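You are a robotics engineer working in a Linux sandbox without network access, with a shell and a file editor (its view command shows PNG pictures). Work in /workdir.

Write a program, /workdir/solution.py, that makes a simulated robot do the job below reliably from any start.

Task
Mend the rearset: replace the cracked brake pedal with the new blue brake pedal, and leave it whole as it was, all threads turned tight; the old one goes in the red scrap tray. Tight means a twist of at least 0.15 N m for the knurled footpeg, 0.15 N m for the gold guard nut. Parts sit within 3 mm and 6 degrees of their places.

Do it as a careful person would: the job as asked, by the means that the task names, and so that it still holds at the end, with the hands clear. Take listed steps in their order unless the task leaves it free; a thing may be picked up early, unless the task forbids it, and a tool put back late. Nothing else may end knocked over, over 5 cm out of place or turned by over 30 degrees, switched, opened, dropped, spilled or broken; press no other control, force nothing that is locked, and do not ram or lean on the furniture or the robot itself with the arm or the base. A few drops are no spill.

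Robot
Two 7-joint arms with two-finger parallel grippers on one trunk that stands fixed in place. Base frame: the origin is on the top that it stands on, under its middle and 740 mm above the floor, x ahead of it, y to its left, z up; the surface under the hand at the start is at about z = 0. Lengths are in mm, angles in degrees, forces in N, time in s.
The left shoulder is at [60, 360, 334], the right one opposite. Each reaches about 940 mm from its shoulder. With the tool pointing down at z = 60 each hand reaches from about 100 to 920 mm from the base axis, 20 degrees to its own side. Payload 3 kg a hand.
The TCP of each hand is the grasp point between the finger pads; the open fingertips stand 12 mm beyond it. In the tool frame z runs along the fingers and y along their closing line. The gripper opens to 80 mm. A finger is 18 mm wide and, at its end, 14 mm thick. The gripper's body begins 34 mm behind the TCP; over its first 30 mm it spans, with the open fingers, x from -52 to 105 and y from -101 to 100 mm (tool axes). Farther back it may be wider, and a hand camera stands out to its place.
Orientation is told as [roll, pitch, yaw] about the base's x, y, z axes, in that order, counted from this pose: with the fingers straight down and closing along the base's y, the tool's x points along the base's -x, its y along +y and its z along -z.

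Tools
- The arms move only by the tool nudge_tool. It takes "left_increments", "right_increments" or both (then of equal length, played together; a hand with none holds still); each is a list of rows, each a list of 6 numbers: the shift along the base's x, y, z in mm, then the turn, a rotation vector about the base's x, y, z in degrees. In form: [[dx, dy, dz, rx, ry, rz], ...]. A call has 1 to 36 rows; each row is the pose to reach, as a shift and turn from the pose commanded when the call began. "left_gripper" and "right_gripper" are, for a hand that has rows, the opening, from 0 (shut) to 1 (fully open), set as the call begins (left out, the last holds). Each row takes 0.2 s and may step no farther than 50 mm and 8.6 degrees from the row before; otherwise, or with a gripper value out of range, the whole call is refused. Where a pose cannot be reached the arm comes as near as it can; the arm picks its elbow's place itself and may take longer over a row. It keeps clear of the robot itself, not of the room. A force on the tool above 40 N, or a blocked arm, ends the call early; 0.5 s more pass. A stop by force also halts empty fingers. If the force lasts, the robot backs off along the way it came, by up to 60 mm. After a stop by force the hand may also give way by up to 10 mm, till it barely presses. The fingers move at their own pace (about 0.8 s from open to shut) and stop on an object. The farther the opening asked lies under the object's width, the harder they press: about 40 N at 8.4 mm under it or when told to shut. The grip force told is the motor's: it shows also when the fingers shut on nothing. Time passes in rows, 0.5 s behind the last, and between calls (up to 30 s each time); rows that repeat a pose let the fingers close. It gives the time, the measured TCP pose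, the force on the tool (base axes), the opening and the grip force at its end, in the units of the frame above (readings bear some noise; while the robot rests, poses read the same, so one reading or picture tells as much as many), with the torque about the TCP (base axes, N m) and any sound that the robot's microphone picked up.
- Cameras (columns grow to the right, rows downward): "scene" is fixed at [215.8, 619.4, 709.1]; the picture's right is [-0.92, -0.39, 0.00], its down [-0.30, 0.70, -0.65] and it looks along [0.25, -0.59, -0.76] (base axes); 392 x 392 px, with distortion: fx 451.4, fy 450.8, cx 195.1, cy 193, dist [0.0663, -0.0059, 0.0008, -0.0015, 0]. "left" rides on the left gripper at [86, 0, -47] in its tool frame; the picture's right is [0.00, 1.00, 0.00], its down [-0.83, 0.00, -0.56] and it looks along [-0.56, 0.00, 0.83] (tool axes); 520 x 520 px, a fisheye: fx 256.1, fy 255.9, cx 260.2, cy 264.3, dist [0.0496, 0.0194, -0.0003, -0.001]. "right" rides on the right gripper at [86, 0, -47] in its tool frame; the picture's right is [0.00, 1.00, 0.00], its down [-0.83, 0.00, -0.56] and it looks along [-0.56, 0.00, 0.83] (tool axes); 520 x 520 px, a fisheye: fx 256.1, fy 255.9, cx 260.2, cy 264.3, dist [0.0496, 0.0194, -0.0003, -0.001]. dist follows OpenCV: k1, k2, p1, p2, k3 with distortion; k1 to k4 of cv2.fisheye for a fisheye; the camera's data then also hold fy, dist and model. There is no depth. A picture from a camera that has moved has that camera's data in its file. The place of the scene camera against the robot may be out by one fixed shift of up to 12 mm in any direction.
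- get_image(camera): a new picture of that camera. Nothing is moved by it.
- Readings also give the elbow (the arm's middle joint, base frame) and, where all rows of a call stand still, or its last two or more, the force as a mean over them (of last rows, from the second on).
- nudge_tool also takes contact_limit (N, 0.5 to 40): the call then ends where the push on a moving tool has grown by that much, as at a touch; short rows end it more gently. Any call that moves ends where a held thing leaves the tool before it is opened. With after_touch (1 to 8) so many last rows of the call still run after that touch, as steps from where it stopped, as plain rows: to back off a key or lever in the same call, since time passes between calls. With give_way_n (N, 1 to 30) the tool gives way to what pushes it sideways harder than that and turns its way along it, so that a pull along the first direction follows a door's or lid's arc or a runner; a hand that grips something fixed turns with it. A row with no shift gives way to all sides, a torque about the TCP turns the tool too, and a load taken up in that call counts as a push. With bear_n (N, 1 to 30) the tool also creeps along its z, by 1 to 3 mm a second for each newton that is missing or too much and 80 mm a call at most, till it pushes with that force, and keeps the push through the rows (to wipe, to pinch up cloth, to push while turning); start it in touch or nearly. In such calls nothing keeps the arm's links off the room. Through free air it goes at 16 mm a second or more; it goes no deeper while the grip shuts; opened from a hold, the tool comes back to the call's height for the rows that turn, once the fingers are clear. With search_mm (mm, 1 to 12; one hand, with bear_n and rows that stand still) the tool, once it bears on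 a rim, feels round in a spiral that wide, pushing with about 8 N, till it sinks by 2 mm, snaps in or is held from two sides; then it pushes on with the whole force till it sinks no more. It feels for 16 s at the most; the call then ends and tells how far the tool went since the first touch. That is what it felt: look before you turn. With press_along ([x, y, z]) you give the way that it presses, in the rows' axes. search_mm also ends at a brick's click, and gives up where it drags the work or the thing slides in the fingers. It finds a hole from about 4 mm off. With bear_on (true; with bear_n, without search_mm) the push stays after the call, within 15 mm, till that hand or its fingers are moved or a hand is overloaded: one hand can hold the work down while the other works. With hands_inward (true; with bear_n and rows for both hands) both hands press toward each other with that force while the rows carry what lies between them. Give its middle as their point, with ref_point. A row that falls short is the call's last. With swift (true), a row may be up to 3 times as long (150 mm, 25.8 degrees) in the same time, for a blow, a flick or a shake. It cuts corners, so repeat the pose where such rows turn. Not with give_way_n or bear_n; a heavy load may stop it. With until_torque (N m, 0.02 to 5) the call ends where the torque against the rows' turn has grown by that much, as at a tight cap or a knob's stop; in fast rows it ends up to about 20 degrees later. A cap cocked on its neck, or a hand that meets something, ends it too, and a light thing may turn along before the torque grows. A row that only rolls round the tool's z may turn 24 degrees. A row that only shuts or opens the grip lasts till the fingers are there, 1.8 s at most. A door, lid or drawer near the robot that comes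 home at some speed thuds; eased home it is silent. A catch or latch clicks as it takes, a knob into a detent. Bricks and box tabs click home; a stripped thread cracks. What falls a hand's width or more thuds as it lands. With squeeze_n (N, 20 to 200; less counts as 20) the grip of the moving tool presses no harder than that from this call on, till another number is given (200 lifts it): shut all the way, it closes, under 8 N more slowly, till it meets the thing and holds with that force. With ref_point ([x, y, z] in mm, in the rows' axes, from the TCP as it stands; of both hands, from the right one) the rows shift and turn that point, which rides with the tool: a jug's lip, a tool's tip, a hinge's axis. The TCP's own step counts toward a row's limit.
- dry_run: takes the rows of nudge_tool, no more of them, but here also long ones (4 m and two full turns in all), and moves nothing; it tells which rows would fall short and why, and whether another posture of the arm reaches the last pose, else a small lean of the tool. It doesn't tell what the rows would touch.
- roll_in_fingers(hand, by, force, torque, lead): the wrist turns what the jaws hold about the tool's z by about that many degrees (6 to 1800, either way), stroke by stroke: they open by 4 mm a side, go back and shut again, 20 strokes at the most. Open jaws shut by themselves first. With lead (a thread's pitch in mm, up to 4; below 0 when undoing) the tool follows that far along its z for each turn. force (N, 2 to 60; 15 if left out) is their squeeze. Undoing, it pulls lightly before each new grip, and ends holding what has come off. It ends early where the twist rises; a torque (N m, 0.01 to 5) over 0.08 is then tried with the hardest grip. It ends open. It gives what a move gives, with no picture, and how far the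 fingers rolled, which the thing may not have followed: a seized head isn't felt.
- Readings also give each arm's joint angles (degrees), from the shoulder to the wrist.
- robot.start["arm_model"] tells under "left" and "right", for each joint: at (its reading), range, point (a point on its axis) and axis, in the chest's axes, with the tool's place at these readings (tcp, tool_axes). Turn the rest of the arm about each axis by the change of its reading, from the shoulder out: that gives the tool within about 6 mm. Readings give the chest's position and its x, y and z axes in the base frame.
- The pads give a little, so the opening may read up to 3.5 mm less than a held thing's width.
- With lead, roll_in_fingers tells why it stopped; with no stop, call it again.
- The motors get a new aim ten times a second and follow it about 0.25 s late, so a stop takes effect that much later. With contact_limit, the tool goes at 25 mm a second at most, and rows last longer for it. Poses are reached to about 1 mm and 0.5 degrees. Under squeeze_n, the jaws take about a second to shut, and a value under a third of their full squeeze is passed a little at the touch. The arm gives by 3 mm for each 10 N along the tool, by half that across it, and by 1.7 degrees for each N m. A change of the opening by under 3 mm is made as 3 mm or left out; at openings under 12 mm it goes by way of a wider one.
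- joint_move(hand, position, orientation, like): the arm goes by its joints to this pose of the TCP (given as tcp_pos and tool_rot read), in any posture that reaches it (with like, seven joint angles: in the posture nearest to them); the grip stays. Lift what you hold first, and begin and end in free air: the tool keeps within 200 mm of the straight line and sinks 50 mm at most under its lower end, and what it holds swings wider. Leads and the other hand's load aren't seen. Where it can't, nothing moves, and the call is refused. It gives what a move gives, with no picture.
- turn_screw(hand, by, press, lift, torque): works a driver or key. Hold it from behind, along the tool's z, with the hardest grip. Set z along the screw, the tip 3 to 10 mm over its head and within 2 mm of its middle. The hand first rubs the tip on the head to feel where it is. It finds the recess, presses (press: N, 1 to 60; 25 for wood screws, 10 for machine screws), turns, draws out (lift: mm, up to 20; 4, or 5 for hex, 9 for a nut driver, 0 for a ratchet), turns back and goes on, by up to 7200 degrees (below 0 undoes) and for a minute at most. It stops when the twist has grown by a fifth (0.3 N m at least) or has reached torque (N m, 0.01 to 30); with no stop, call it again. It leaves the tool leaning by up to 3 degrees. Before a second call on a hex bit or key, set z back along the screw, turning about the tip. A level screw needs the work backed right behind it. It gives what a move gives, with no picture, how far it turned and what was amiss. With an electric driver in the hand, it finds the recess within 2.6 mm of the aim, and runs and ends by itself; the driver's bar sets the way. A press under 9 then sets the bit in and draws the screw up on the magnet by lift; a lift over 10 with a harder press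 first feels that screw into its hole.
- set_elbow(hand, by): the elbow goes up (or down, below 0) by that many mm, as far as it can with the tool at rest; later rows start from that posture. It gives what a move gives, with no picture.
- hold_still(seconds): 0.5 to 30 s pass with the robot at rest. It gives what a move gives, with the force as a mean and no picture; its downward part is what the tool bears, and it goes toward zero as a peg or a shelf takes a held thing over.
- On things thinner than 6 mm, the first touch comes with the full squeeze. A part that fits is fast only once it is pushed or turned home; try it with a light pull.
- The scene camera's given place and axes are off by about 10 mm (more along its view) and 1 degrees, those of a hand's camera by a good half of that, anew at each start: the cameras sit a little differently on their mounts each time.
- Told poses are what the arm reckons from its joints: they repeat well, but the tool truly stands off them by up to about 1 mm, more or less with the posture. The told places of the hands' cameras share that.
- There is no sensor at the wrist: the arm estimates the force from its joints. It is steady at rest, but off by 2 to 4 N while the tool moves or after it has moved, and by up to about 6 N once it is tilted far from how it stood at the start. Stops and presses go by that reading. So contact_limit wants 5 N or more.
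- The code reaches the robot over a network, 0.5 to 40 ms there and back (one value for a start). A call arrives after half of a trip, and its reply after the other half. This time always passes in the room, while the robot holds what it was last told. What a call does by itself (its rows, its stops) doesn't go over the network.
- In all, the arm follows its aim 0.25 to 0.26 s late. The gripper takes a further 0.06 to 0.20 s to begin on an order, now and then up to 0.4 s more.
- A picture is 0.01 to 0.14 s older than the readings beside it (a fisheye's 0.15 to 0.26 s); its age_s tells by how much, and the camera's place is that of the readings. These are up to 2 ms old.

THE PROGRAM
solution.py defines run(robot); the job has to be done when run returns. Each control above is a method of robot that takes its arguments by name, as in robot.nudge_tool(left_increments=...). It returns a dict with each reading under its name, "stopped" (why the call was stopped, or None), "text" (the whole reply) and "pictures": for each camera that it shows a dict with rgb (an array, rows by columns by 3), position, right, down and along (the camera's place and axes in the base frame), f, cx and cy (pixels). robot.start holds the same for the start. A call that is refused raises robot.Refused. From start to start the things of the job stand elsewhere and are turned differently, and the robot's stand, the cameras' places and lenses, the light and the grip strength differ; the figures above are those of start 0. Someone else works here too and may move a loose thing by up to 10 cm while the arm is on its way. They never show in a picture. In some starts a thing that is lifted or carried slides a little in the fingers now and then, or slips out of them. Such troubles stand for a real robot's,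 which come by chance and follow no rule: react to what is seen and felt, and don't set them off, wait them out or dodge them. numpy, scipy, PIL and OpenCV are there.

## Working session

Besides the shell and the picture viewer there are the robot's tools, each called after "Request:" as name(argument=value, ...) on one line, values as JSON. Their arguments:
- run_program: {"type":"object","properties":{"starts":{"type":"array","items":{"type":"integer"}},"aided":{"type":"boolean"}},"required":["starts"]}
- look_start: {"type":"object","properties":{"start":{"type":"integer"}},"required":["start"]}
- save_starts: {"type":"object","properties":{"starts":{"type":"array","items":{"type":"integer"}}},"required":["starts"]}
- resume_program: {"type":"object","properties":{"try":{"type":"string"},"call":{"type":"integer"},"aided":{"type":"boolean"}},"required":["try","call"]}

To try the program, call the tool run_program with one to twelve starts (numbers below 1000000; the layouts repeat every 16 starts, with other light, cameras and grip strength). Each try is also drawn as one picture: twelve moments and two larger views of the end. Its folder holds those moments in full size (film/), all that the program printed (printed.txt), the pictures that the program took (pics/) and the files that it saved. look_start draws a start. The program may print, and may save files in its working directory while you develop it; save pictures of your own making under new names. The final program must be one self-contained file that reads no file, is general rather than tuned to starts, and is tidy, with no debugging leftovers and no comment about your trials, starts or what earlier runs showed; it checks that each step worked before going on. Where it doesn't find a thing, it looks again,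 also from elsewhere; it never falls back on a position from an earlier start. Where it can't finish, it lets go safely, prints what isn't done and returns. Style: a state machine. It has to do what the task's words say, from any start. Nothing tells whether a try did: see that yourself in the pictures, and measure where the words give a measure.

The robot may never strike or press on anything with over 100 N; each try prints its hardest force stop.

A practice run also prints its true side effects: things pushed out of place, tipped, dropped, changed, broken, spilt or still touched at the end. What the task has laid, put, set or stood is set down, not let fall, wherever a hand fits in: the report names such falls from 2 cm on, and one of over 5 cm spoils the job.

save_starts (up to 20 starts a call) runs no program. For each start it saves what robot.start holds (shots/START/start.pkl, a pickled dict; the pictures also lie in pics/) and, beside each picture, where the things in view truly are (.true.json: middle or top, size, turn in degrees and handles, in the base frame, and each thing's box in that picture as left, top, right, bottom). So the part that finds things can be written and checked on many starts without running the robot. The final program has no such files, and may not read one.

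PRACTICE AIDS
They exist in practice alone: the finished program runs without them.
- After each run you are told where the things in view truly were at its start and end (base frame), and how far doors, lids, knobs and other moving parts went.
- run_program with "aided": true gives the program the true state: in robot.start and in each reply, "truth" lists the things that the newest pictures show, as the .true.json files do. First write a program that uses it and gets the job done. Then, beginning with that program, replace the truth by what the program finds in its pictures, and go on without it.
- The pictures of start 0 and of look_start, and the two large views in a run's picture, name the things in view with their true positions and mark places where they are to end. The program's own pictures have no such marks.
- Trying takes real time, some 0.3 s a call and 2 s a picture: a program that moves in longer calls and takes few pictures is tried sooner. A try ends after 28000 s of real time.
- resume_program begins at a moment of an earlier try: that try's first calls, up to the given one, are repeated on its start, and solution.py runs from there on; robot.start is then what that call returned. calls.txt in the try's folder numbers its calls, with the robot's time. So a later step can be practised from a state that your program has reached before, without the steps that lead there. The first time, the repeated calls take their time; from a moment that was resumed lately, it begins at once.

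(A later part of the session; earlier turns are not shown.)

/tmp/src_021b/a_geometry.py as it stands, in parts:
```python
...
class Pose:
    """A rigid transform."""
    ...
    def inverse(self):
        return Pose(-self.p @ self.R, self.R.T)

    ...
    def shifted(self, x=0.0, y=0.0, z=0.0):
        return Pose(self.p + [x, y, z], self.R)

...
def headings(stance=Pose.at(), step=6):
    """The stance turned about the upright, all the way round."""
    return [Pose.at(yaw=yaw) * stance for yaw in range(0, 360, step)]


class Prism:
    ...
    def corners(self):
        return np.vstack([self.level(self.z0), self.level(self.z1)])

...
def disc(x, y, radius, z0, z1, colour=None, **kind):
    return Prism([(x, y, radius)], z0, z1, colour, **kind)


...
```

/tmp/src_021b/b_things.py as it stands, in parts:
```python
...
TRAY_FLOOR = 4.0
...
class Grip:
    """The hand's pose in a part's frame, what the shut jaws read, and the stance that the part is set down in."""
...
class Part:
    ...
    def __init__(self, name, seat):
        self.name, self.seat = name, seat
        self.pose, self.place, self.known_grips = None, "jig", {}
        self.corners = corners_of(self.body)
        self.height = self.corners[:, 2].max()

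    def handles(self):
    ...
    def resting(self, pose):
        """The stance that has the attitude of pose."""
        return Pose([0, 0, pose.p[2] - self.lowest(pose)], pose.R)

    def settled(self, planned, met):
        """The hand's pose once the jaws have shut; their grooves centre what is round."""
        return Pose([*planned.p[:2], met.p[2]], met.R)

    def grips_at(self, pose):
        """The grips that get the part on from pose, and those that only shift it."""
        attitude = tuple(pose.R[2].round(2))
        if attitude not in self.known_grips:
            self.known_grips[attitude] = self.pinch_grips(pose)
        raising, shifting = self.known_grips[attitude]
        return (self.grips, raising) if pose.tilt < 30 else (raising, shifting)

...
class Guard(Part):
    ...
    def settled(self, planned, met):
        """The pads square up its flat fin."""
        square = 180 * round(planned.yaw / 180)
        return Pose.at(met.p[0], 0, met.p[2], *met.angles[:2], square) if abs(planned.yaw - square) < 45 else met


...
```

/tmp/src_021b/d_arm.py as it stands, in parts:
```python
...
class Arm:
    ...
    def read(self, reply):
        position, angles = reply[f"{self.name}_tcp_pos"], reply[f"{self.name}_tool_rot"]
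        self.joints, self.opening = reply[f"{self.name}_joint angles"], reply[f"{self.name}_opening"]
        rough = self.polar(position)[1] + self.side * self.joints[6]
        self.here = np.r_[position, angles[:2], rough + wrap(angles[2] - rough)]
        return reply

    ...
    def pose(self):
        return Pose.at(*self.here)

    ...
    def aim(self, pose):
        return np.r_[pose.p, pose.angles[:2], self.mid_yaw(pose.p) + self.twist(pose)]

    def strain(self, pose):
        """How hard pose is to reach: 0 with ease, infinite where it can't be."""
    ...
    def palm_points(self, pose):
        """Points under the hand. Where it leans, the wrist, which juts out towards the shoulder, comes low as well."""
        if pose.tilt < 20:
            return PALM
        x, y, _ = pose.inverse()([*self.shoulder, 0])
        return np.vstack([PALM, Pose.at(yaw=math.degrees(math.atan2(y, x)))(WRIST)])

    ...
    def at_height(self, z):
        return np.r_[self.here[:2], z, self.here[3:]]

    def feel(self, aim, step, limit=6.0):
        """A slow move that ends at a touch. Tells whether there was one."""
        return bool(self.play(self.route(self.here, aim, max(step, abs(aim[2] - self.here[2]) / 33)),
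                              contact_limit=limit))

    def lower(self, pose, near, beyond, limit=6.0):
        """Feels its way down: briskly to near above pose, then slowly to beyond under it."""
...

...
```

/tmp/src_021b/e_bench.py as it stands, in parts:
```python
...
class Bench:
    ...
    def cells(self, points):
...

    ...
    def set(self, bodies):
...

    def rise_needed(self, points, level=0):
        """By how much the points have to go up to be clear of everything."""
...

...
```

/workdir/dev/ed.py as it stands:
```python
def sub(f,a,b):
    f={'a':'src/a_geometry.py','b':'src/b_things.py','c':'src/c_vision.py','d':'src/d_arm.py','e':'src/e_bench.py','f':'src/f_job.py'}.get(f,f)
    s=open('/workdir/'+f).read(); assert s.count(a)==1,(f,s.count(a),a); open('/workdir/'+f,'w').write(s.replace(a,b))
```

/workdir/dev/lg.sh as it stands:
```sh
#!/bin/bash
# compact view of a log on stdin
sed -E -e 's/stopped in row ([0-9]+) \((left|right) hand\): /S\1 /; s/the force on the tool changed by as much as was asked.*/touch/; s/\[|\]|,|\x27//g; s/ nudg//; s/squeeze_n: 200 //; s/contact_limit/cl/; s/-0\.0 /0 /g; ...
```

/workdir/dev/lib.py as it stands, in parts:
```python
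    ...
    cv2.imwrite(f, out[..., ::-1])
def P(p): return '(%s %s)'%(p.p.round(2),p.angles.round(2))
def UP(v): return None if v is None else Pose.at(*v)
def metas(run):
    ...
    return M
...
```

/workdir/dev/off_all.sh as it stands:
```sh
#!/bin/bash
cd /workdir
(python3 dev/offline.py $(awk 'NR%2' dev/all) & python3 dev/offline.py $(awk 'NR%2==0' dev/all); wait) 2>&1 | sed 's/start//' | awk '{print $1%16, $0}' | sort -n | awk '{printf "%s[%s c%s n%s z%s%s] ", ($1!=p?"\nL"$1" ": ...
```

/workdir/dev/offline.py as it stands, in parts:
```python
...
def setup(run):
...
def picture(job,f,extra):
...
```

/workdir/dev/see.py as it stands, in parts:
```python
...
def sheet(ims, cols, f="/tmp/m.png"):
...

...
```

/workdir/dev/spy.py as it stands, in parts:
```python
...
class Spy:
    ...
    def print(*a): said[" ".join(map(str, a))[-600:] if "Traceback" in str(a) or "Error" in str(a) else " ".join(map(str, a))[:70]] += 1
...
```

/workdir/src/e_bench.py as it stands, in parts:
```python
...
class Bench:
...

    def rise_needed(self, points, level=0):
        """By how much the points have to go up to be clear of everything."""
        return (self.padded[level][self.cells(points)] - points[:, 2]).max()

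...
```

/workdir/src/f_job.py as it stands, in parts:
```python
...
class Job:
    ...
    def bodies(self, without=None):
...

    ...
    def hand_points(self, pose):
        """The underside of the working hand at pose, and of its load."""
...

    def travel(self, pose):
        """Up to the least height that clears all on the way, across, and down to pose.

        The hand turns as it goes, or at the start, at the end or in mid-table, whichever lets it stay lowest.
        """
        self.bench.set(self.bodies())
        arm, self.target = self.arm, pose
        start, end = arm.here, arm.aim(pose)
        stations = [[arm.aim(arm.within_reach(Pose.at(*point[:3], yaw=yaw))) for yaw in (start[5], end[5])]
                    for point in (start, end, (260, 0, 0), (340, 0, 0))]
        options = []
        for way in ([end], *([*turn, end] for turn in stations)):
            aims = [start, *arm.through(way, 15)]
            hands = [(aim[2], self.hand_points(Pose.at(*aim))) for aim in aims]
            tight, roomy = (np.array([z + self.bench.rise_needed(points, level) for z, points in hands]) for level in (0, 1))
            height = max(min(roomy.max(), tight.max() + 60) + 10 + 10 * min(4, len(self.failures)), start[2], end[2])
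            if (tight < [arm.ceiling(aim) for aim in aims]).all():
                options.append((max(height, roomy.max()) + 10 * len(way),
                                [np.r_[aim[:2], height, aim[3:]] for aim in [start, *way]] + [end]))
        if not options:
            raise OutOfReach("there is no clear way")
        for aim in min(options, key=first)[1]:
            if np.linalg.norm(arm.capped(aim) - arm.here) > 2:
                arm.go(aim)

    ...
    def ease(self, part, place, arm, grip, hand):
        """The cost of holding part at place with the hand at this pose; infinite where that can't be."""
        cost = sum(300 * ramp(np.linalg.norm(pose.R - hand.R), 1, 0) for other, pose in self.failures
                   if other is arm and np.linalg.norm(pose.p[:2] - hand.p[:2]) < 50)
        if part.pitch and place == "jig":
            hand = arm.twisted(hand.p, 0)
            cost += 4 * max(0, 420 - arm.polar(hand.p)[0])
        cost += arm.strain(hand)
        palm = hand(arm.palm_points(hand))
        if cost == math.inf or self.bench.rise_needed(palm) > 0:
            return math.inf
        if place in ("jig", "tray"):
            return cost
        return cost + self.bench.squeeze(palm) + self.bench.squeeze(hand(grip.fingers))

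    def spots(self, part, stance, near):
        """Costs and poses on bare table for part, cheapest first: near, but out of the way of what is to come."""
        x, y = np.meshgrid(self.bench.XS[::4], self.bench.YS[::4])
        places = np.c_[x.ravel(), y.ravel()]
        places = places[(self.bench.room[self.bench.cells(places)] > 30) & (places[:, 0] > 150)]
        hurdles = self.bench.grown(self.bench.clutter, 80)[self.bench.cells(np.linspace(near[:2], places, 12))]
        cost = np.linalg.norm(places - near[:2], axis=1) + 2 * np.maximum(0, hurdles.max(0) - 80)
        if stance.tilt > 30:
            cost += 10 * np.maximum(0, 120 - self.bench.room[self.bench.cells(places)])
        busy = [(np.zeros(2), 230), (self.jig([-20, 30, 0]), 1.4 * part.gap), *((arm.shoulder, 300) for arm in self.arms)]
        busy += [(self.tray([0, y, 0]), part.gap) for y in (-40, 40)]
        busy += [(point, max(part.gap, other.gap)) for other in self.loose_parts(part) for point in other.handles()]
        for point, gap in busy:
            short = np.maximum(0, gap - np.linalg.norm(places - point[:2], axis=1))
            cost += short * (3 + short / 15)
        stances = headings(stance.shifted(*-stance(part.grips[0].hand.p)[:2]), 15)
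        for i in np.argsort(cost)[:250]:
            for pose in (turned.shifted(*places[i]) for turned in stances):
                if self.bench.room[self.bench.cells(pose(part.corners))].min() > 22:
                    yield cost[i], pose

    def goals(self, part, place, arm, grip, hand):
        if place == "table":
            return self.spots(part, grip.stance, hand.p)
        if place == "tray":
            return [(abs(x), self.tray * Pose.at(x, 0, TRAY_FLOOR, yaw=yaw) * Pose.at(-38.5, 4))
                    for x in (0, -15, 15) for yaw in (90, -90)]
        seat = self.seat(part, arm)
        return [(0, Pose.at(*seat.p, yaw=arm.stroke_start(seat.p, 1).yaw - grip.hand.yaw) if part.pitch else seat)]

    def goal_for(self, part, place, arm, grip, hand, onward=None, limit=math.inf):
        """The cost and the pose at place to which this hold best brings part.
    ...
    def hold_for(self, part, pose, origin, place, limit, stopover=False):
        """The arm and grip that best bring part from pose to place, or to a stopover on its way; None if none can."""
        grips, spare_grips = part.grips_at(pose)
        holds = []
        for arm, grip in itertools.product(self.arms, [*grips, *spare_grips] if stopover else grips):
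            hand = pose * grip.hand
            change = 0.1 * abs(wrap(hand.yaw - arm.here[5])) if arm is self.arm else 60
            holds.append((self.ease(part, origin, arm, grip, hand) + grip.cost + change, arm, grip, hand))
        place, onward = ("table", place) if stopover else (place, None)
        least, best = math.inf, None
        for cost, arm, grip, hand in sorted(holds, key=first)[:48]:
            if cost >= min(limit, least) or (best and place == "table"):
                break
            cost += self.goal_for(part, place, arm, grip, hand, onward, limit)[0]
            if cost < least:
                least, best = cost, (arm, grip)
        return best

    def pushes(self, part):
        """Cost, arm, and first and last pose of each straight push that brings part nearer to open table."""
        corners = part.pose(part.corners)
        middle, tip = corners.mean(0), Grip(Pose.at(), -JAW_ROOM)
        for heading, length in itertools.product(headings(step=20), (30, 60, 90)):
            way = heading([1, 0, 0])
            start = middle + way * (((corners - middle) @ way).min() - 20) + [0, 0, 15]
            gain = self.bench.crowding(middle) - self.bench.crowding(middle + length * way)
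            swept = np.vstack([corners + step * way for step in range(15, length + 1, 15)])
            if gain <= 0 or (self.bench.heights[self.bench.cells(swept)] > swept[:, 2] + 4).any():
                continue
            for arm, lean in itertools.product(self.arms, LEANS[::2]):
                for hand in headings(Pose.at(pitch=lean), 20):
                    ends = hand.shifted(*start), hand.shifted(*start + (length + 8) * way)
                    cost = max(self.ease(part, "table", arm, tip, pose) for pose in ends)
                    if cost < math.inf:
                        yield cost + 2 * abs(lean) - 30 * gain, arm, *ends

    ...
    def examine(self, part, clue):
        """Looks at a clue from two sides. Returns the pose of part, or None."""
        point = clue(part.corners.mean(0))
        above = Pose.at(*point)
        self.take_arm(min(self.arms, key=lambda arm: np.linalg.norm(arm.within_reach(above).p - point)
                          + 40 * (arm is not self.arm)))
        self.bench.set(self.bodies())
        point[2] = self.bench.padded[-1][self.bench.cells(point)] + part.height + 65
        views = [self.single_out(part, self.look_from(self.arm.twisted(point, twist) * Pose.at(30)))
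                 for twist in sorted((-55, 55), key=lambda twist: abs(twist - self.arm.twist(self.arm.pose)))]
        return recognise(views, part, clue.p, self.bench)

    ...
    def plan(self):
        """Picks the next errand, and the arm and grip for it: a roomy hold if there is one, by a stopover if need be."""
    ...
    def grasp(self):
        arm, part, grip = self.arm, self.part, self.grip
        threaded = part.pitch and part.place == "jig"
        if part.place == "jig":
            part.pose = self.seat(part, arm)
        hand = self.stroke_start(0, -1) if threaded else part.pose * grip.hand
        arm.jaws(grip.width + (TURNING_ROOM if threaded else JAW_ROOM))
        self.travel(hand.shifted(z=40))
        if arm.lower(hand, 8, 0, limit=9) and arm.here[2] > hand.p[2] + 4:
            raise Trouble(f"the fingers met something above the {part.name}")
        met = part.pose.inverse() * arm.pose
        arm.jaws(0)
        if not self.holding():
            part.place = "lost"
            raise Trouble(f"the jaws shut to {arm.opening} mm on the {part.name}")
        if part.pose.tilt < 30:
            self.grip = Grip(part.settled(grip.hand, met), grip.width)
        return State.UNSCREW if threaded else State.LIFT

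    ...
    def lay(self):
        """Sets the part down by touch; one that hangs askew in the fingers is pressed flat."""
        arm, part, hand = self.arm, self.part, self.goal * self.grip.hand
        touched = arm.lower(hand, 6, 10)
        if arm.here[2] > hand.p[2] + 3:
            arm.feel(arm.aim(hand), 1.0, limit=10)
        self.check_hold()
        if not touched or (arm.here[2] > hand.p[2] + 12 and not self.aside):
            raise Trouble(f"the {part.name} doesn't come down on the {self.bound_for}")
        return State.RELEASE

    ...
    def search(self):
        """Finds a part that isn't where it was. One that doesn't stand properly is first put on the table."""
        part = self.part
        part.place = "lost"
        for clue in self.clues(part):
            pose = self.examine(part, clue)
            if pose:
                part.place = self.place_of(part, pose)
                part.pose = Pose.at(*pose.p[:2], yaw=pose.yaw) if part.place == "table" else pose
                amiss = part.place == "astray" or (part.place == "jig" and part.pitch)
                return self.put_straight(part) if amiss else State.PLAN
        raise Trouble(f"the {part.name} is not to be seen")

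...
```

```bash
cd /workdir; grep -n -B9 -A28 -m1 "TROUBLE" runs/023_start25/log.txt | grep -v "hold\|PIC" | dev/lg.sh 200; echo; for r in 42 21 17; do grep -n -B9 -A2 -m1 "TROUBLE" runs/023_start$r/log.txt | dev/lg.sh 200; echo; done
```

```text
375- 280 559 L 4x-0.5 0.3 -94.8 -0.1 0 -0.2 -> 176 -133 84.3 0.1 0.1 -110.2 F 1.1 -1.9 -0.4 op 47.1 j 30 27 43 134 -38 31 -7 
376- 281 561 L 8x0.3 -0.3 -31.3 -0.1 0.1 0.2 {cl: 9} -> 176.2 -134.1 53.9 0.1 0.1 -110.2 F 0.1 -1.7 -0.4 op 47.1 j 34 32 38 132 -42 29 -4 
377- 282 564 L 9x0.1 0.8 -8.9 -0.1 0.1 0.2 {cl: 9} -> 176.8 -133.1 45 -0.4 -0.1 -109.7 F 2 -1.9 1.3 op 47.1 j 35 33 37 132 -43 28 -3 
378- 283 565 L 1x0 0 0 0 0 0 {gripper: 0} -> 176.7 -133.1 45 -0.4 -0.1 -109.7 F 0.7 -1.4 1.8 op 29.3 j 35 33 37 132 -43 28 -3 
379- = left cracked pedal jig pose 176.33 -133.31 31 0 0 -101.98 grip 0 0 14 -0.4 -0.1 -7.72 goal 620 90 0 0 0 -150 table cpu 0.1
380- T cracked 165 -170 53 -102 tilt 1 27 78 inhand 38.7 1.4 7.9 7.7
381-LIFT cracked pedal t=565
382- 284 567 L 11x0 0 44 0 0 0 {cl: 15} -> 177.1 -132.5 88.5 -0.3 -0.1 -109.7 F 1.9 -0.9 -1.7 op 0 j 29 27 44 134 -36 31 -8 S11 the held thing left the tool; the commanded pose is now the measured one
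383- 285 568 L 1x-0.4 -0.6 0.5 0 0.1 0 {cl: 15} -> 177.1 -132.6 88.3 -0.4 -0.1 -109.7 F 1.9 -0.8 -1.8 op 0 j 29 27 44 134 -36 31 -8 
384:TROUBLE the cracked pedal has left the fingers
385- T cracked 168 -175 55 -95 tilt 18 4 106 inhand 42.9 6. -33.3 14.7
386-RECOVER cracked pedal t=568
387- 286 569 L 1x0 0 0 0 0 0 {gripper: 0.59} -> 177 -132.8 89.2 -0.3 -0.1 -109.7 F 0.5 -1 -2.5 op 46.9 j 29 27 44 134 -36 31 -8 
388- 287 570 L 4x0 0 45 0 0 0 -> 176.8 -133 133.5 -0.4 -0.1 -109.7 F 2.4 -0.6 -2.4 op 46.9 j 23 20 51 135 -28 35 -14 
389- T cracked 168 -175 55 -95 tilt 18 4 106 inhand 42.4 6.4 -78.5 14.7
390-PLAN cracked pedal t=570
391- = left cracked pedal lost pose 177.1 -132.6 0 0 0 -101.98 grip 0 0 14 -0.4 -0.1 -7.72 goal 620 90 0 0 0 -150 table cpu 0
392-SEARCH cracked pedal t=570
393- 288 571 L 2x0 0 14.9 0 0 0 -> 176.8 -132.9 148.7 -0.4 -0.1 -109.7 F 2.1 -0.9 -2.1 op 46.9 j 21 18 54 135 -24 37 -16 
394- 289 573 L 7x11.9 -42.5 -0.3 0.1 -0.4 42.7 -> 188.5 -175.9 148.6 -0.1 0.2 -66.9 F 1.6 2 -0.8 op 46.9 j 34 22 42 126 -23 40 25 
396- 292 578 L 16x-47.2 25.6 0 -0.3 0 -110.8 -> 141 -150.3 148.3 0.3 -0.4 -177.9 F 2.2 -0.8 0.2 op 46.9 j 15 28 65 132 -39 42 -70 
398- = left cracked pedal astray pose 176.67 -132.82 44.62 1.83 18.01 -95.69 grip 0 0 14 -0.4 -0.1 -7.72 goal 620 90 0 0 0 -150 table cpu 3.9
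399- T cracked 168 -175 55 -95 tilt 18 4 106 inhand -26.6 25.2 -93.3 82.8
400-PLAN cracked pedal t=579
401- = left cracked pedal astray pose 176.67 -132.82 44.62 1.83 18.01 -95.69 grip 0 0 14 -0.4 -0.1 -7.72 aside goal 620 90 0 0 0 -150 table cpu 0.9
402-SHOVE cracked pedal t=579
403-TROUBLE no hand can get at the cracked pedal
404- T cracked 168 -175 55 -95 tilt 18 4 106 inhand -26.6 25.2 -93.3 82.8
405-RECOVER cracked pedal t=579
406- 295 585 L 3x0 0 31.7 0 0 0 -> 141.2 -150.1 180 -0.1 -0.4 -177.8 F 0.3 -0.8 -2.7 op 46.9 j 10 25 71 132 -34 45 -73 
407- T cracked 168 -175 55 -95 tilt 18 4 106 inhand -26.7 26.1 -124.8 82.8
408-SEARCH cracked pedal t=585
409- 296 586 L 2x3.7 -1.5 0 -0.1 -0.4 0.4 -> 145 -151.2 179.9 -0.1 0.1 -177.3 F -0.4 0.4 -2.4 op 46.9 j 10 25 71 132 -34 45 -73 
410- 297 587 L 2x-0.1 -0.4 -6.5 -0.1 0.1 -0.1 -> 144.9 -151.8 173.7 0.4 0.1 -177.3 F 0.4 0.9 -1.7 op 46.9 j 11 25 69 132 -35 44 -72 
412- 300 592 L 16x47 -25.9 0 0.1 0.5 110.6 -> 191.5 -178.1 173.8 0.1 -0.1 -67 F 0.6 -0.1 -2.1 op 46.9 j 32 19 44 126 -20 42 23 

485- T heel 420 90 10 -15 tilt 0 0 19 inhand -57.8 -25.3 -64.6 -179.7
486-GRASP heel guard t=657
487- 338 658 R 1x0 0 0 0 0 0 {gripper: 0.37} -> 357.7 80.8 74.7 0 -0.1 164.7 F 2.6 0.6 0.3 op 29.6 j 44 24 11 130 -10 26 -102 
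488- 339 659 R 2x0 0 4.3 0 0 0 -> 357.6 80.8 78.9 0 -0.1 164.7 F 2.4 -0.7 -2.3 op 29.6 j 44 23 11 130 -9 27 -102 
489- 340 660 R 3x42.8 -10.9 0.1 0 -0.1 0.5 -> 400.2 69.7 78.9 0 -0.1 165.2 F 0 0.7 0.2 op 29.6 j 40 25 11 127 -9 28 -107 
490- 341 661 R 2x0.2 0.2 -19.9 0 -0.1 0 -> 400.6 70.3 59.4 0 -0.1 165.2 F -0.8 0.2 2.1 op 29.6 j 41 28 10 126 -10 26 -106 
491- 342 664 R 9x-0.2 -0.4 -32.4 0 -0.1 0 {cl: 9} -> 399.8 70.6 26.8 0 -0.1 165.2 F 1.7 1.9 0.2 op 29.6 j 42 33 9 125 -12 23 -105 
492- 343 666 R 8x0.6 -0.7 -7.8 0 -0.1 0 {cl: 9} -> 401.2 69.9 19.1 -0.3 0.3 165.2 F 1.7 0.5 -0.9 op 29.6 j 42 34 8 125 -13 22 -105 
493- 344 667 R 1x0 0 0 0 0 0 {gripper: 0} -> 401.1 69.9 19 -0.3 0.3 165.2 F 1.7 0.6 -0.9 op 0 j 42 34 8 125 -13 22 -105 
494:TROUBLE the jaws shut to 0 mm on the heel guard
495- T heel 396 119 10 -16 tilt 0 0 19 inhand 17.5 -46.1 -9.2 178.8
496-RECOVER heel guard t=667

404- = left blue pedal table pose 392.27 -324.53 0 0 0 155.55 grip 123 -7.7 36 0 0 0 aside goal 330.86 254.65 4 0 0 177.86 tray cpu 0.3
405- T blue 359 -304 23 156 tilt 0 0 46 inhand -122. 15. -79. -1.1
406-GRASP blue pedal t=608
407- 294 610 L 1x0 0 0 0 0 0 {gripper: 0.41} -> 252.1 -242.4 101.3 0.1 0.3 157.1 F 0 1.5 -1.6 op 33.2 j 37 40 38 107 -35 45 -109 
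408- 295 610 L 2x31.4 -24.2 0 0.2 0.2 -1.6 -> 284 -266.5 100.4 -0.1 -0.2 155.3 F -0.1 2.2 -1.7 op 33.2 j 38 45 38 98 -35 49 -114 
409- 296 612 L 2x-0.5 -0.1 -24.4 -0.2 -0.1 0.2 -> 283.3 -266.9 76.6 0.2 0 155.4 F 0.2 2.2 -1.1 op 33.2 j 39 48 36 98 -36 47 -113 
410- 297 614 L 9x0.2 0.3 -32.6 0.2 -0.1 0.1 {cl: 9} -> 283.3 -266.3 43.8 0 0.1 155.8 F -0.3 1.7 -1.4 op 33.2 j 40 51 34 97 -38 44 -112 
411- 298 616 L 8x0.2 -0.3 -7.8 0 0.1 -0.3 {cl: 9} -> 283.6 -266.3 36.5 0 0.1 155.8 F -0.6 1.2 -1.6 op 33.2 j 40 52 34 96 -39 44 -111 
412- 299 617 L 1x0 0 0 0 0 0 {gripper: 0} -> 283.6 -266.3 36.4 0 0.1 155.3 F -0.8 1.1 -2.2 op 0 j 40 52 34 96 -39 44 -112 
413:TROUBLE the jaws shut to 0 mm on the blue pedal
414- T blue 349 -223 23 153 tilt 0 0 46 inhand -41.3 -66.7 -13.5 -2.3
415-RECOVER blue pedal t=617

410- 297 600 L 1x0 0 0 0 0 0 {gripper: 0} -> 236.2 -218.6 35.5 0.4 14.8 4 F 0.8 1.2 1.9 op 15 j 28 52 44 108 -31 41 90 
411- = left blue pedal table pose 113.14 -219.25 0 0 0 3.88 grip 123 -7.7 35.4 0.4 14.9 0.12 aside goal 358.74 258.81 4 0 0 172.21 tray cpu 0
412- T blue 152 -221 23 4 tilt 0 0 46 inhand -78.2 3.2 -33.6 0
413-LIFT blue pedal t=600
414- 298 601 L 3x0 0 12 0 0 0 {cl: 15} -> 236.2 -218 47.8 0.4 14.8 4 F 1.4 1 -2.3 op 15 j 27 50 45 109 -30 42 90 
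415- T blue 152 -221 35 4 tilt 0 12 58 inhand -78.1 2.6 -33.9 0
416-CARRY blue pedal t=601
417- 299 602 L 3x0 0 79.7 0 0 0 -> 235.9 -217.9 127.3 0.4 14.8 4 F 1.9 0.2 -0.1 op 15 j 21 43 53 111 -26 49 89 
418- 300 606 L 23x2 28.6 0.2 0.1 0 -162.4 -> 237.5 -196.1 127.3 0.3 15 -119.9 F 0.1 1.3 -0.1 op 15 j 22 49 62 107 -56 72 -11 {left hand out of reach approached as fa: row 18 (row 18: the arm would mee
419:TROUBLE the left arm cant reach its aim
420- T blue 283 -125 115 -120 tilt 0 92 138 inhand -78.3 3.8 -33.7 -0.1
421-RECOVER blue pedal t=606
```

```bash
cd /workdir; cat > dev/at.py <<'E'
"""at(run, n): the job as it stood at the first picture after call n."""
__name__='x'
exec(open('/workdir/dev/offline.py').read())
import warnings; warnings.simplefilter('ignore')
def at(run,n):
    f,job=setup(run); m=next(m for m in metas(run) if m['n']>=n)
    for p in job.parts: p.pose=UP(m['poses'][p.name][0]); p.place=m['poses'][p.name][1]
    job.arm=next(a for a in job.arms if a.name==m['cam']); job.arm.here=f.h[m['cam']]=m['here'].copy(); job.part=next(p for p in job.parts if p.name==m['part'])
    return f,job
def holds(job,part,n=8):
    job.bench.set(job.bodies(without=part)); a,b=part.grips_at(part.pose); print('grips',len(a),len(b)); H=[]
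    for arm in job.arms:
        for g in [*a,*b]:
            h=part.pose*g.hand; H.append((round(min(9999,job.ease(part,part.place,arm,g,h)+g.cost)),arm.name,g in a,P(h),'strain',round(min(9999,arm.strain(h))),'palm',round(job.bench.rise_needed(h(arm.palm_points(h)))),'fing',round(job.bench.rise_needed(h(g.fingers))),'c',round(g.cost),'st',round(g.stance.tilt)))
    for h in sorted(H,key=lambda h:(h[0],h[5]))[:n]: print(*h)
E
python3 - <<'E'
exec(open('/workdir/dev/at.py').read())
f,job=at('023_start25',298); p=job.part; p.place='astray'; print(P(p.pose)); holds(job,p)
E
sed -n 418p runs/023_start17/log.txt | cut -c150-
```

```text
([ 176.67 -132.82   44.62] [  1.83  18.01 -95.69])
grips 2 255
594 left False ([ 175.8  -137.08   64.93] [  -0.79  -20.   -103.59]) strain 0 palm -8 fing -12 c 354 st 7
611 left False ([ 175.8  -137.08   57.93] [  -0.74    0.   -103.86]) strain 74 palm -19 fing 12 c 6 st 0
646 left False ([ 175.8  -137.08   64.93] [  -0.74    0.   -103.86]) strain 74 palm -26 fing 5 c 181 st 0
9999 left False ([ 155.17 -259.33   40.58] [23.63 39.52  9.87]) strain 310 palm 369 fing -17 c 480 st 0
9999 left False ([ 155.17 -259.33   47.58] [23.63 39.52  9.87]) strain 310 palm 362 fing -24 c 655 st 0
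9999 left False ([ 155.17 -259.33   40.58] [26.83 46.76 14.54]) strain 317 palm 313 fing -17 c 544 st 0
9999 left False ([ 155.17 -259.33   47.58] [26.83 46.76 14.54]) strain 317 palm 306 fing -24 c 719 st 0
9999 left False ([ 155.17 -259.33   40.58] [26.61 46.82 -1.39]) strain 331 palm 398 fing 390 c 543 st 0
-56, 72, -11]  {'left hand out of reach, approached as fa': 'row 18 (row 18: the arm would meet the other arm; short by 2.0 mm and 9.0 degrees)'}
```

```bash
cd /workdir; python3 - <<'E'
exec(open('/workdir/dev/at.py').read())
f,job=at('023_start25',298); p=job.part; p.place='astray'; job.bench.set(job.bodies(without=p)); arm=job.arms[1]
g=min(p.grips_at(p.pose)[1],key=lambda g:g.cost); S=list(job.spots(p,g.stance,p.pose.p)); print(len(S))
E=[(job.ease(p,'table',arm,g,s*g.hand),c,s) for c,s in S]; print(sum(e[0]<1e9 for e in E))
sheet([picture(job,f,[([disc(0,0,3,0,1)],s,(255,0,0)) for c,s in S])],1)
E
```

```text
181
0
```

View /tmp/m.png

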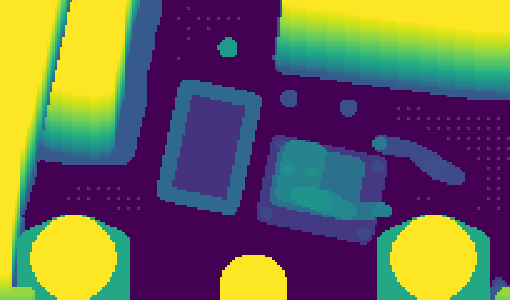

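```bash
cd /workdir; cat dev/drops.py | head -20; for r in runs/01[1-9]_* runs/020_* runs/023_*; do grep -H -A3 "held thing left" $r/log.txt | sed 's/runs\///; s/\/log.txt//' | grep "held thing\| T " | head -4 | dev/lg.sh 150 | sed 's/ F .*//; s/inhand.*//'; done; ls -d runs/01[1-9]_* runs/020_* runs/023_* | wc -l
```

```text
exec(open('/workdir/dev/lib.py').read())
KEY={"footpeg": "footpeg", "heel guard": "heel", "cracked pedal": "cracked", "blue pedal": "blue"}
def drops():
    """(run, part name, truth, metas) for each test drop"""
    import re
    for d in sorted(glob.glob('/workdir/runs/014_*')):
        run=os.path.basename(d); M={m['n']:m for m in metas(run)}; cur=None; out=[]
        for l in open(d+'/log.txt'):
            if l.startswith('DROP'): cur=[l[5:].strip(),None,[]]; out.append(cur)
            elif l.startswith('PLAN'): cur=None
            elif cur and ' PIC ' in l: cur[2].append(M[int(l.split()[0])])
            elif cur and l.startswith('RESULT'):
                t=eval(re.match(r'RESULT (.*) h (\d+) (.*)',l)[3]); cur[1]=t and t[1]
        for c in out:
            if c[1]: yield (run,*c)
013_start9: 107 430 L 15x72.8 58.9 -0.1 0 -0.2 -105.1 -> 440 49.6 96.8 0.1 0.1 157.1
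013_start9:TROUBLE the left arm was stopped: S15 the held thing left the tool; the commanded pose is now the measured one
013_start9- T nut 448 -76 12 103 tilt 14 1 22 
013_start9- T nut 232 -120 66 -102 tilt 0 59 74 
014_start26: 190 530 R 19x73.5 18.6 -0.1 0 0.3 -135.1 -> 382.1 177.3 97.6 -0.2 -0.4 94.4
016_start5: 791 2440 R 23x-83.6 191.4 -0.3 0 0 164.6 -> 329.5 -27.5 136.3 0 0.2 150.9
016_start5:TROUBLE the right arm was stopped: S17 the held thing left the tool; the commanded pose is now the measured one
016_start5- T nut 360 -91 8 98 tilt 0 0 15 
016_start5- T nut 340 -46 11 28 tilt 0 4 19 
019_start33: 233 712 L 22x-1.2 -0.4 -21.8 0.3 -0.3 0.1 {cl: 10} -> 257.8 -178.4 49.9 0.4 -0.4 -75.5
019_start33- T blue 187 -209 23 73 tilt 0 0 46 
019_start33: 265 751 L 2x0 0 19.8 0 0 0 -> 217.7 -130.3 67.5 0.3 0 -62.6
019_start33:TROUBLE the left arm was stopped: S2 the held thing left the tool; the commanded pose is now the measured one
020_start34: 305 608 L 23x-62.9 286.5 0.5 0 0 161.7 -> 313.5 -259.9 95.9 0.3 0.3 149.3
020_start34:TROUBLE the left arm S6 the held thing left the tool
020_start34- T blue 286 -260 23 146 tilt 0 0 46 
023_start25: 284 567 L 11x0 0 44 0 0 0 {cl: 15} -> 177.1 -132.5 88.5 -0.3 -0.1 -109.7
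023_start25- T cracked 168 -175 55 -95 tilt 18 4 106 
78grep: runs/011_start1/log.txt: No such file or directory
grep: runs/011_start10/log.txt: No such file or directory
grep: runs/011_start15/log.txt: No such file or directory
grep: runs/011_start4/log.txt: No such file or directory
grep: runs/011_start7/log.txt: No such file or directory
grep: runs/011_start9/log.txt: No such file or directory
grep: runs/018_start3/log.txt: No such file or directory
```

```bash
cd /workdir; python3 - <<'E'
exec(open('dev/ed.py').read())
sub('f','''        stances = headings(stance.shifted(*-stance(part.grips[0].hand.p)[:2]), 15)
        for i in np.argsort(cost)[:250]:
            for pose in (turned.shifted(*places[i]) for turned in stances):
                if self.bench.room[self.bench.cells(pose(part.corners))].min() > 22:
                    yield cost[i], pose
''','''        stances = headings(stance.shifted(*-stance(part.grips[0].hand.p)[:2]), 15)
        room = np.array([self.bench.room_at(places[:, None] + turned(part.corners[::2])[:, :2]).min(1) for turned in stances])
        cost = cost + 25 * np.maximum(0, 23 - room)
        for total, i, j in sorted(zip(cost[room > 9], *np.nonzero(room > 9))):
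            yield total, stances[i].shifted(*places[j])
''')
sub('f','places = places[(self.bench.room[self.bench.cells(places)] > 30) & (places[:, 0] > 150)]','places = places[(self.bench.room_at(places) > 30) & (places[:, 0] > 150)]')
sub('f','120 - self.bench.room[self.bench.cells(places)])','120 - self.bench.room_at(places))')
sub('e','''    def rise_needed(''','''    def room_at(self, points):
        """How far it is from each point to the edge of the bare table."""
        return self.room[self.cells(points)]

    def rise_needed(''')
sub('f','''        cost += arm.strain(hand)
        palm = hand(arm.palm_points(hand))
        if cost == math.inf or self.bench.rise_needed(palm) > 0:
''','''        cost += arm.strain(hand)
        if cost == math.inf or self.bench.rise_needed(palm := hand(arm.palm_points(hand))) > 0:
''')
sub('f','''            return [(abs(x), self.tray * Pose.at(x, 0, TRAY_FLOOR, yaw=yaw) * Pose.at(-38.5, 4))
                    for x in (0, -15, 15) for yaw in (90, -90)]
''','''            centred = grip.stance.shifted(*-grip.stance(part.middle)[:2])
            return [(abs(x), self.tray * Pose.at(x, 0, TRAY_FLOOR, yaw=yaw - centred.yaw) * centred)
                    for x in (0, -15, 15) for yaw in (90, -90)]
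''')
sub('b','''        self.height = self.corners[:, 2].max()
''','''        self.height, self.middle = self.corners[:, 2].max(), (self.corners.min(0) + self.corners.max(0)) / 2
''')
sub('f','''        grips, spare_grips = part.grips_at(pose)
        holds = []
        for arm, grip in itertools.product(self.arms, [*grips, *spare_grips] if stopover else grips):
''','''        grips, spare_grips = part.grips_at(pose)
        if stopover or (place == "tray" and origin != "jig"):
            grips = grips + spare_grips
        holds = []
        for arm, grip in itertools.product(self.arms, [grip for grip in grips if grip.cost < limit]):
''')
sub('f','self.grip = Grip(part.settled(grip.hand, met), grip.width)','self.grip = Grip(part.settled(grip.hand, met), grip.width, grip.stance)')
sub('f','''amiss = part.place == "astray" or (part.place == "jig" and part.pitch)''','''amiss = (part.place == "astray" and part is not self.old) or (part.place == "jig" and part.pitch)''')
sub('f','''            hands = [(aim[2], self.hand_points(Pose.at(*aim))) for aim in aims]
''','''            hands = [(aim[2], self.hand_points(Pose.at(*aim))) for aim in aims]
            strained = sum(arm.strain(Pose.at(*aim)) == math.inf for aim in aims)
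''')
sub('f','max(height, roomy.max()) + 10 * len(way),','max(height, roomy.max()) + 10 * (len(way) + strained),')
sub('f','point = clue(part.corners.mean(0))','point = clue(part.middle)')
sub('f','middle, tip = corners.mean(0), Grip','middle, tip = part.pose(part.middle), Grip')
E
python3 - <<'E'
exec(open('/workdir/dev/at.py').read())
f,job=at('023_start25',298); p=job.part; p.place='astray'
for place in 'tray','table':
    job.errands=[(p,place)]; t=time.time(); print(job.plan(),job.aside,P(job.grip.hand),P(job.goal_for(p,place,job.arm,job.grip,p.pose*job.grip.hand)[1]),time.time()-t)
E
time dev/off_all.sh
```

```text
 L0 [3s c22 n10 z142] [3s c22 n10 z142]  L1 [4s c7 n11 z173] [4s c7 n11 z173] [4s c7 n11 z173]  L2 [4s c11 n10 z139] [4s c11 n10 z139] [4s c11 n10 z139]  L3 [4s c17 n10 z139] [4s c17 n10 z139]  L4 [3s c9 n10 z142] [4s c9 n10 z142]  L5 [5s c16 n11 z279] [4s c16 n11 z256] [4s c16 n11 z256]  L6 [4s c21 n10 z142] [4s c15 n10 z142]  L7 [4s c6 n10 z189] [4s c6 n10 z189]  L8 [3s c15 n10 z139] [4s c15 n10 z139]  L9 [4s c6 n11 z216] [5s c19 n11 z256]  L10 [4s c4 n11 z142]  L11 [4s c14 n10 z216]  L12 [4s c18 n11 z139] [5s c18 n11 z139]  L13 [3s c10 n10 z202] [4s c10 n10 z202]  L14 [4s c-1 n10 z216] [4s c-1 n10 z142]  L15 [5s c14 n11 z179] Traceback (most recent call last):
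  File "<stdin>", line 4, in <module>
  File "<string>", line 22, in P
AttributeError: 'NoneType' object has no attribute 'p'

real	1m15.935s
user	2m18.060s
sys	0m0.957s
```

```bash
cd /workdir; sed -i 's/^def P(p): return /def P(p): return p and /' dev/lib.py; python3 - <<'E'
exec(open('/workdir/dev/at.py').read())
f,job=at('023_start25',298); p=job.part; p.place='astray'
for place in 'tray','table':
    job.errands=[(p,place)]; t=time.time(); print(job.plan(),job.aside,P(job.grip.hand),P(job.grip.stance),P(job.goal_for(p,'table',job.arm,job.grip,p.pose*job.grip.hand)[1]),time.time()-t)
arm=job.arms[1]; g=min(p.grips_at(p.pose)[1],key=lambda g:g.cost); print(P(g.hand))
for c,goal in job.goals(p,'tray',arm,g,None):
    h=goal*g.hand; print(P(h),arm.strain(h),job.bench.rise_needed(h(arm.palm_points(h))))
E
python3 dev/offline.py 017_start15 019_start46 019_start41| cut -c100-
```

```text
State.SIGHT True ([-2.16  0.21 20.65] [  0.   -38.08  -8.  ]) ([ 0.    0.   15.03] [0.92 6.5  8.05]) ([ 280.8  -408.61   15.03] [   0.92    6.5  -111.95]) 0.5078344345092773
State.SHOVE True ([-2.16  0.21 20.65] [  0.   -38.08  -8.  ]) ([ 0.    0.   15.03] [0.92 6.5  8.05]) ([ 280.8  -408.61   15.03] [   0.92    6.5  -111.95]) 0.5018117427825928
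([ 0.  0. 14.] [  0.    18.08 172.  ])
([246.65 101.11  18.2 ] [  0.    18.08 159.88]) inf -8.587662880432788
([320.03  76.83  18.2 ] [  0.    18.08 -20.12]) 56.08073081085155 -8.587662880432788
([249.8  115.78  18.2 ] [  0.    18.08 159.88]) inf -8.587662880432788
([323.17  91.49  18.2 ] [  0.    18.08 -20.12]) 56.87991728294571 -8.587662880432788
([243.5   86.44  18.2 ] [  0.    18.08 159.88]) inf -8.587662880432788
([316.88  62.16  18.2 ] [  0.    18.08 -20.12]) 55.26229026140703 -8.587662880432788
T', 'heel guard', [420.0, 310.0, 31.0, 0.0, 0.0, -15.0]), 'R:fog>ta r426/406 tw30/-38 z131 | R:gu1>ta r512/504 tw30/-81 z98 | R:gu2>ta r468/371 tw30/-14 z116 | R:hed>ta r488/761 tw-28/58 z158 | R:crl>tr r426/666 tw-33/-122 z96 | L:bll>ji r566/348 tw23/13 z87 | L:hed>ta r363/689 tw38/-103 z179 | R:hed>ji r338/488 tw-94/-28 z111 | R:gu2>ji r371/468 tw-14/110 z116 | R:gu1>ji r504/512 tw-81/110 z106 | R:fog>ji r406/426 tw-38/110 z139')
ASP', 'guard nut 1', [380.0, 70.0, 14.0, 0.0, 0.0, 225.0]), 'L:fog>ta r394/592 tw30/98 z131 | R:gu1>ta r476/536 tw30/127 z98 | R:gu2>ta r431/344 tw30/-38 z104 | R:hed>ta r456/768 tw-33/-40 z129 | R:crl>tr r393/646 tw-39/-126 z96 | L:bll>ji r656/394 tw-38/3 z96 | L:hed>ji r449/344 tw-63/5 z216 | R:gu2>ji r344/431 tw-38/110 z116 | R:gu1>ji r536/476 tw127/110 z106 | R:fog>ji r438/393 tw-80/110 z142')
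P', 'blue pedal', [620.0, 110.0, 16.0, 0.0, 0.0, -188.0]), 'L:fog>ta r507/522 tw30/36 z142 | L:gu1>ta r465/626 tw30/106 z99 | L:gu2>ta r510/572 tw30/-87 z96 | L:hed>ta r451/496 tw16/-19 z101 | L:crl>tr r507/387 tw12/-107 z96 | L:bll>ta r653/500 tw-85/-16 z128 | L:bll>ji r613/507 tw-119/12 z216 | L:hed>ji r496/451 tw-19/16 z111 | L:gu2>ji r572/510 tw-87/110 z106 | L:gu1>ji r626/465 tw106/110 z106 | L:fog>ji r522/507 tw36/110 z142')
```

View /tmp/m.png

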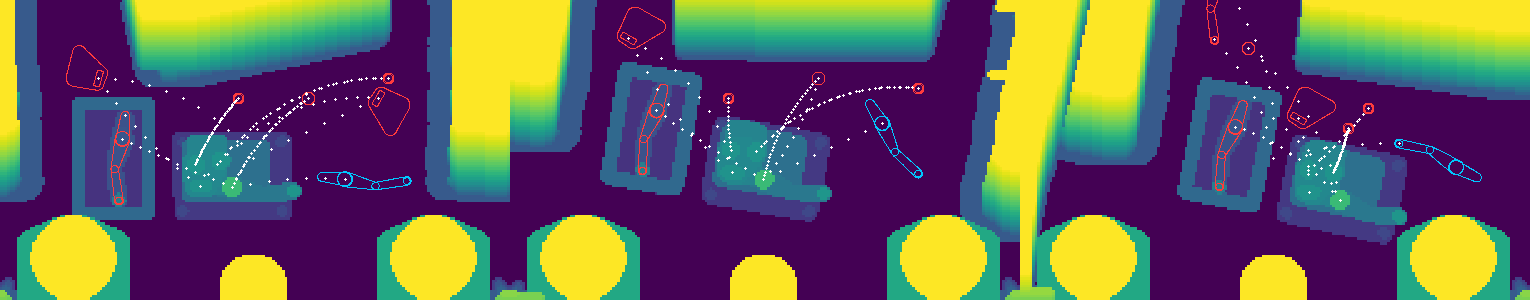

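```bash
cd /workdir; python3 - <<'E'
exec(open('dev/ed.py').read())
sub('f','cost = cost + 25 * np.maximum(0, 23 - room)','cost = cost + np.where(room > 22, 0, 1500 - 40 * room)')
sub('f','''            centred = grip.stance.shifted(*-grip.stance(part.middle)[:2])
            return [(abs(x), self.tray * Pose.at(x, 0, TRAY_FLOOR, yaw=yaw - centred.yaw) * centred)
                    for x in (0, -15, 15) for yaw in (90, -90)]
''','''            hanging = part.resting(grip.hand.inverse())
            centred = hanging.shifted(*-hanging(part.middle)[:2])
            return [(abs(x), self.tray * Pose.at(x, 0, TRAY_FLOOR, yaw=yaw - centred.yaw) * centred)
                    for x in (0, -15, 15) for yaw in (90, -90)]
''')
sub('f','''            cost += self.goal_for(part, place, arm, grip, hand, onward, limit)[0]
''','''            if stopover or origin != place:
                cost += self.goal_for(part, place, arm, grip, hand, onward, limit)[0]
''')
sub('f','touched = arm.lower(hand, 6, 10)\n','touched = arm.lower(hand, 6, 10) or arm.feel(arm.at_height(0), 1.1)\n')
E
python3 - <<'E'
exec(open('/workdir/dev/at.py').read())
f,job=at('023_start25',298); p=job.part; p.place='astray'
for place in 'tray','table':
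    job.errands=[(p,place)]; t=time.time(); print(job.plan(),job.aside,P(job.grip.hand),P(job.grip.stance),P(job.goal_for(p,place,job.arm,job.grip,p.pose*job.grip.hand)[1]),time.time()-t)
E
dev/off_all.sh; python3 dev/offline.py $(cat dev/all16) >/dev/null; python3 -c "
import cv2; i=cv2.imread('/tmp/m.png'); cv2.imwrite('/tmp/m.png',cv2.resize(i,None,fx=.8,fy=.8,interpolation=cv2.INTER_AREA))"
```

```text
State.SIGHT False ([-2.16  0.21 20.65] [  0.   -38.08  -8.  ]) ([ 0.    0.   15.03] [0.92 6.5  8.05]) ([324.9   73.29  85.09] [  6.22  37.65 167.88]) 0.1352686882019043
State.SHOVE True ([-2.16  0.21 20.65] [  0.   -38.08  -8.  ]) ([ 0.    0.   15.03] [0.92 6.5  8.05]) ([ 280.8  -408.61   15.03] [   0.92    6.5  -111.95]) 0.614570140838623
 L0 [3s c22 n10 z142] [3s c10 n10 z139]  L1 [4s c7 n11 z173] [4s c7 n11 z173] [4s c7 n11 z173]  L2 [4s c19 n10 z139] [4s c19 n10 z139] [4s c19 n10 z139]  L3 [4s c17 n10 z139] [4s c17 n10 z139]  L4 [3s c9 n10 z142] [4s c9 n10 z142]  L5 [4s c16 n11 z279] [4s c16 n11 z256] [4s c16 n11 z256]  L6 [4s c21 n10 z142] [4s c15 n10 z142]  L7 [4s c6 n10 z189] [4s c6 n10 z189]  L8 [3s c15 n10 z139] [4s c15 n10 z139]  L9 [6s c12 n11 z256] [6s c19 n11 z256]  L10 [4s c4 n11 z142]  L11 [4s c14 n10 z216]  L12 [4s c18 n11 z139] [4s c18 n11 z139]  L13 [3s c10 n10 z202] [3s c10 n10 z202]  L14 [4s c-1 n10 z216] [4s c-1 n10 z142]  L15 [4s c17 n10 z139] 
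```

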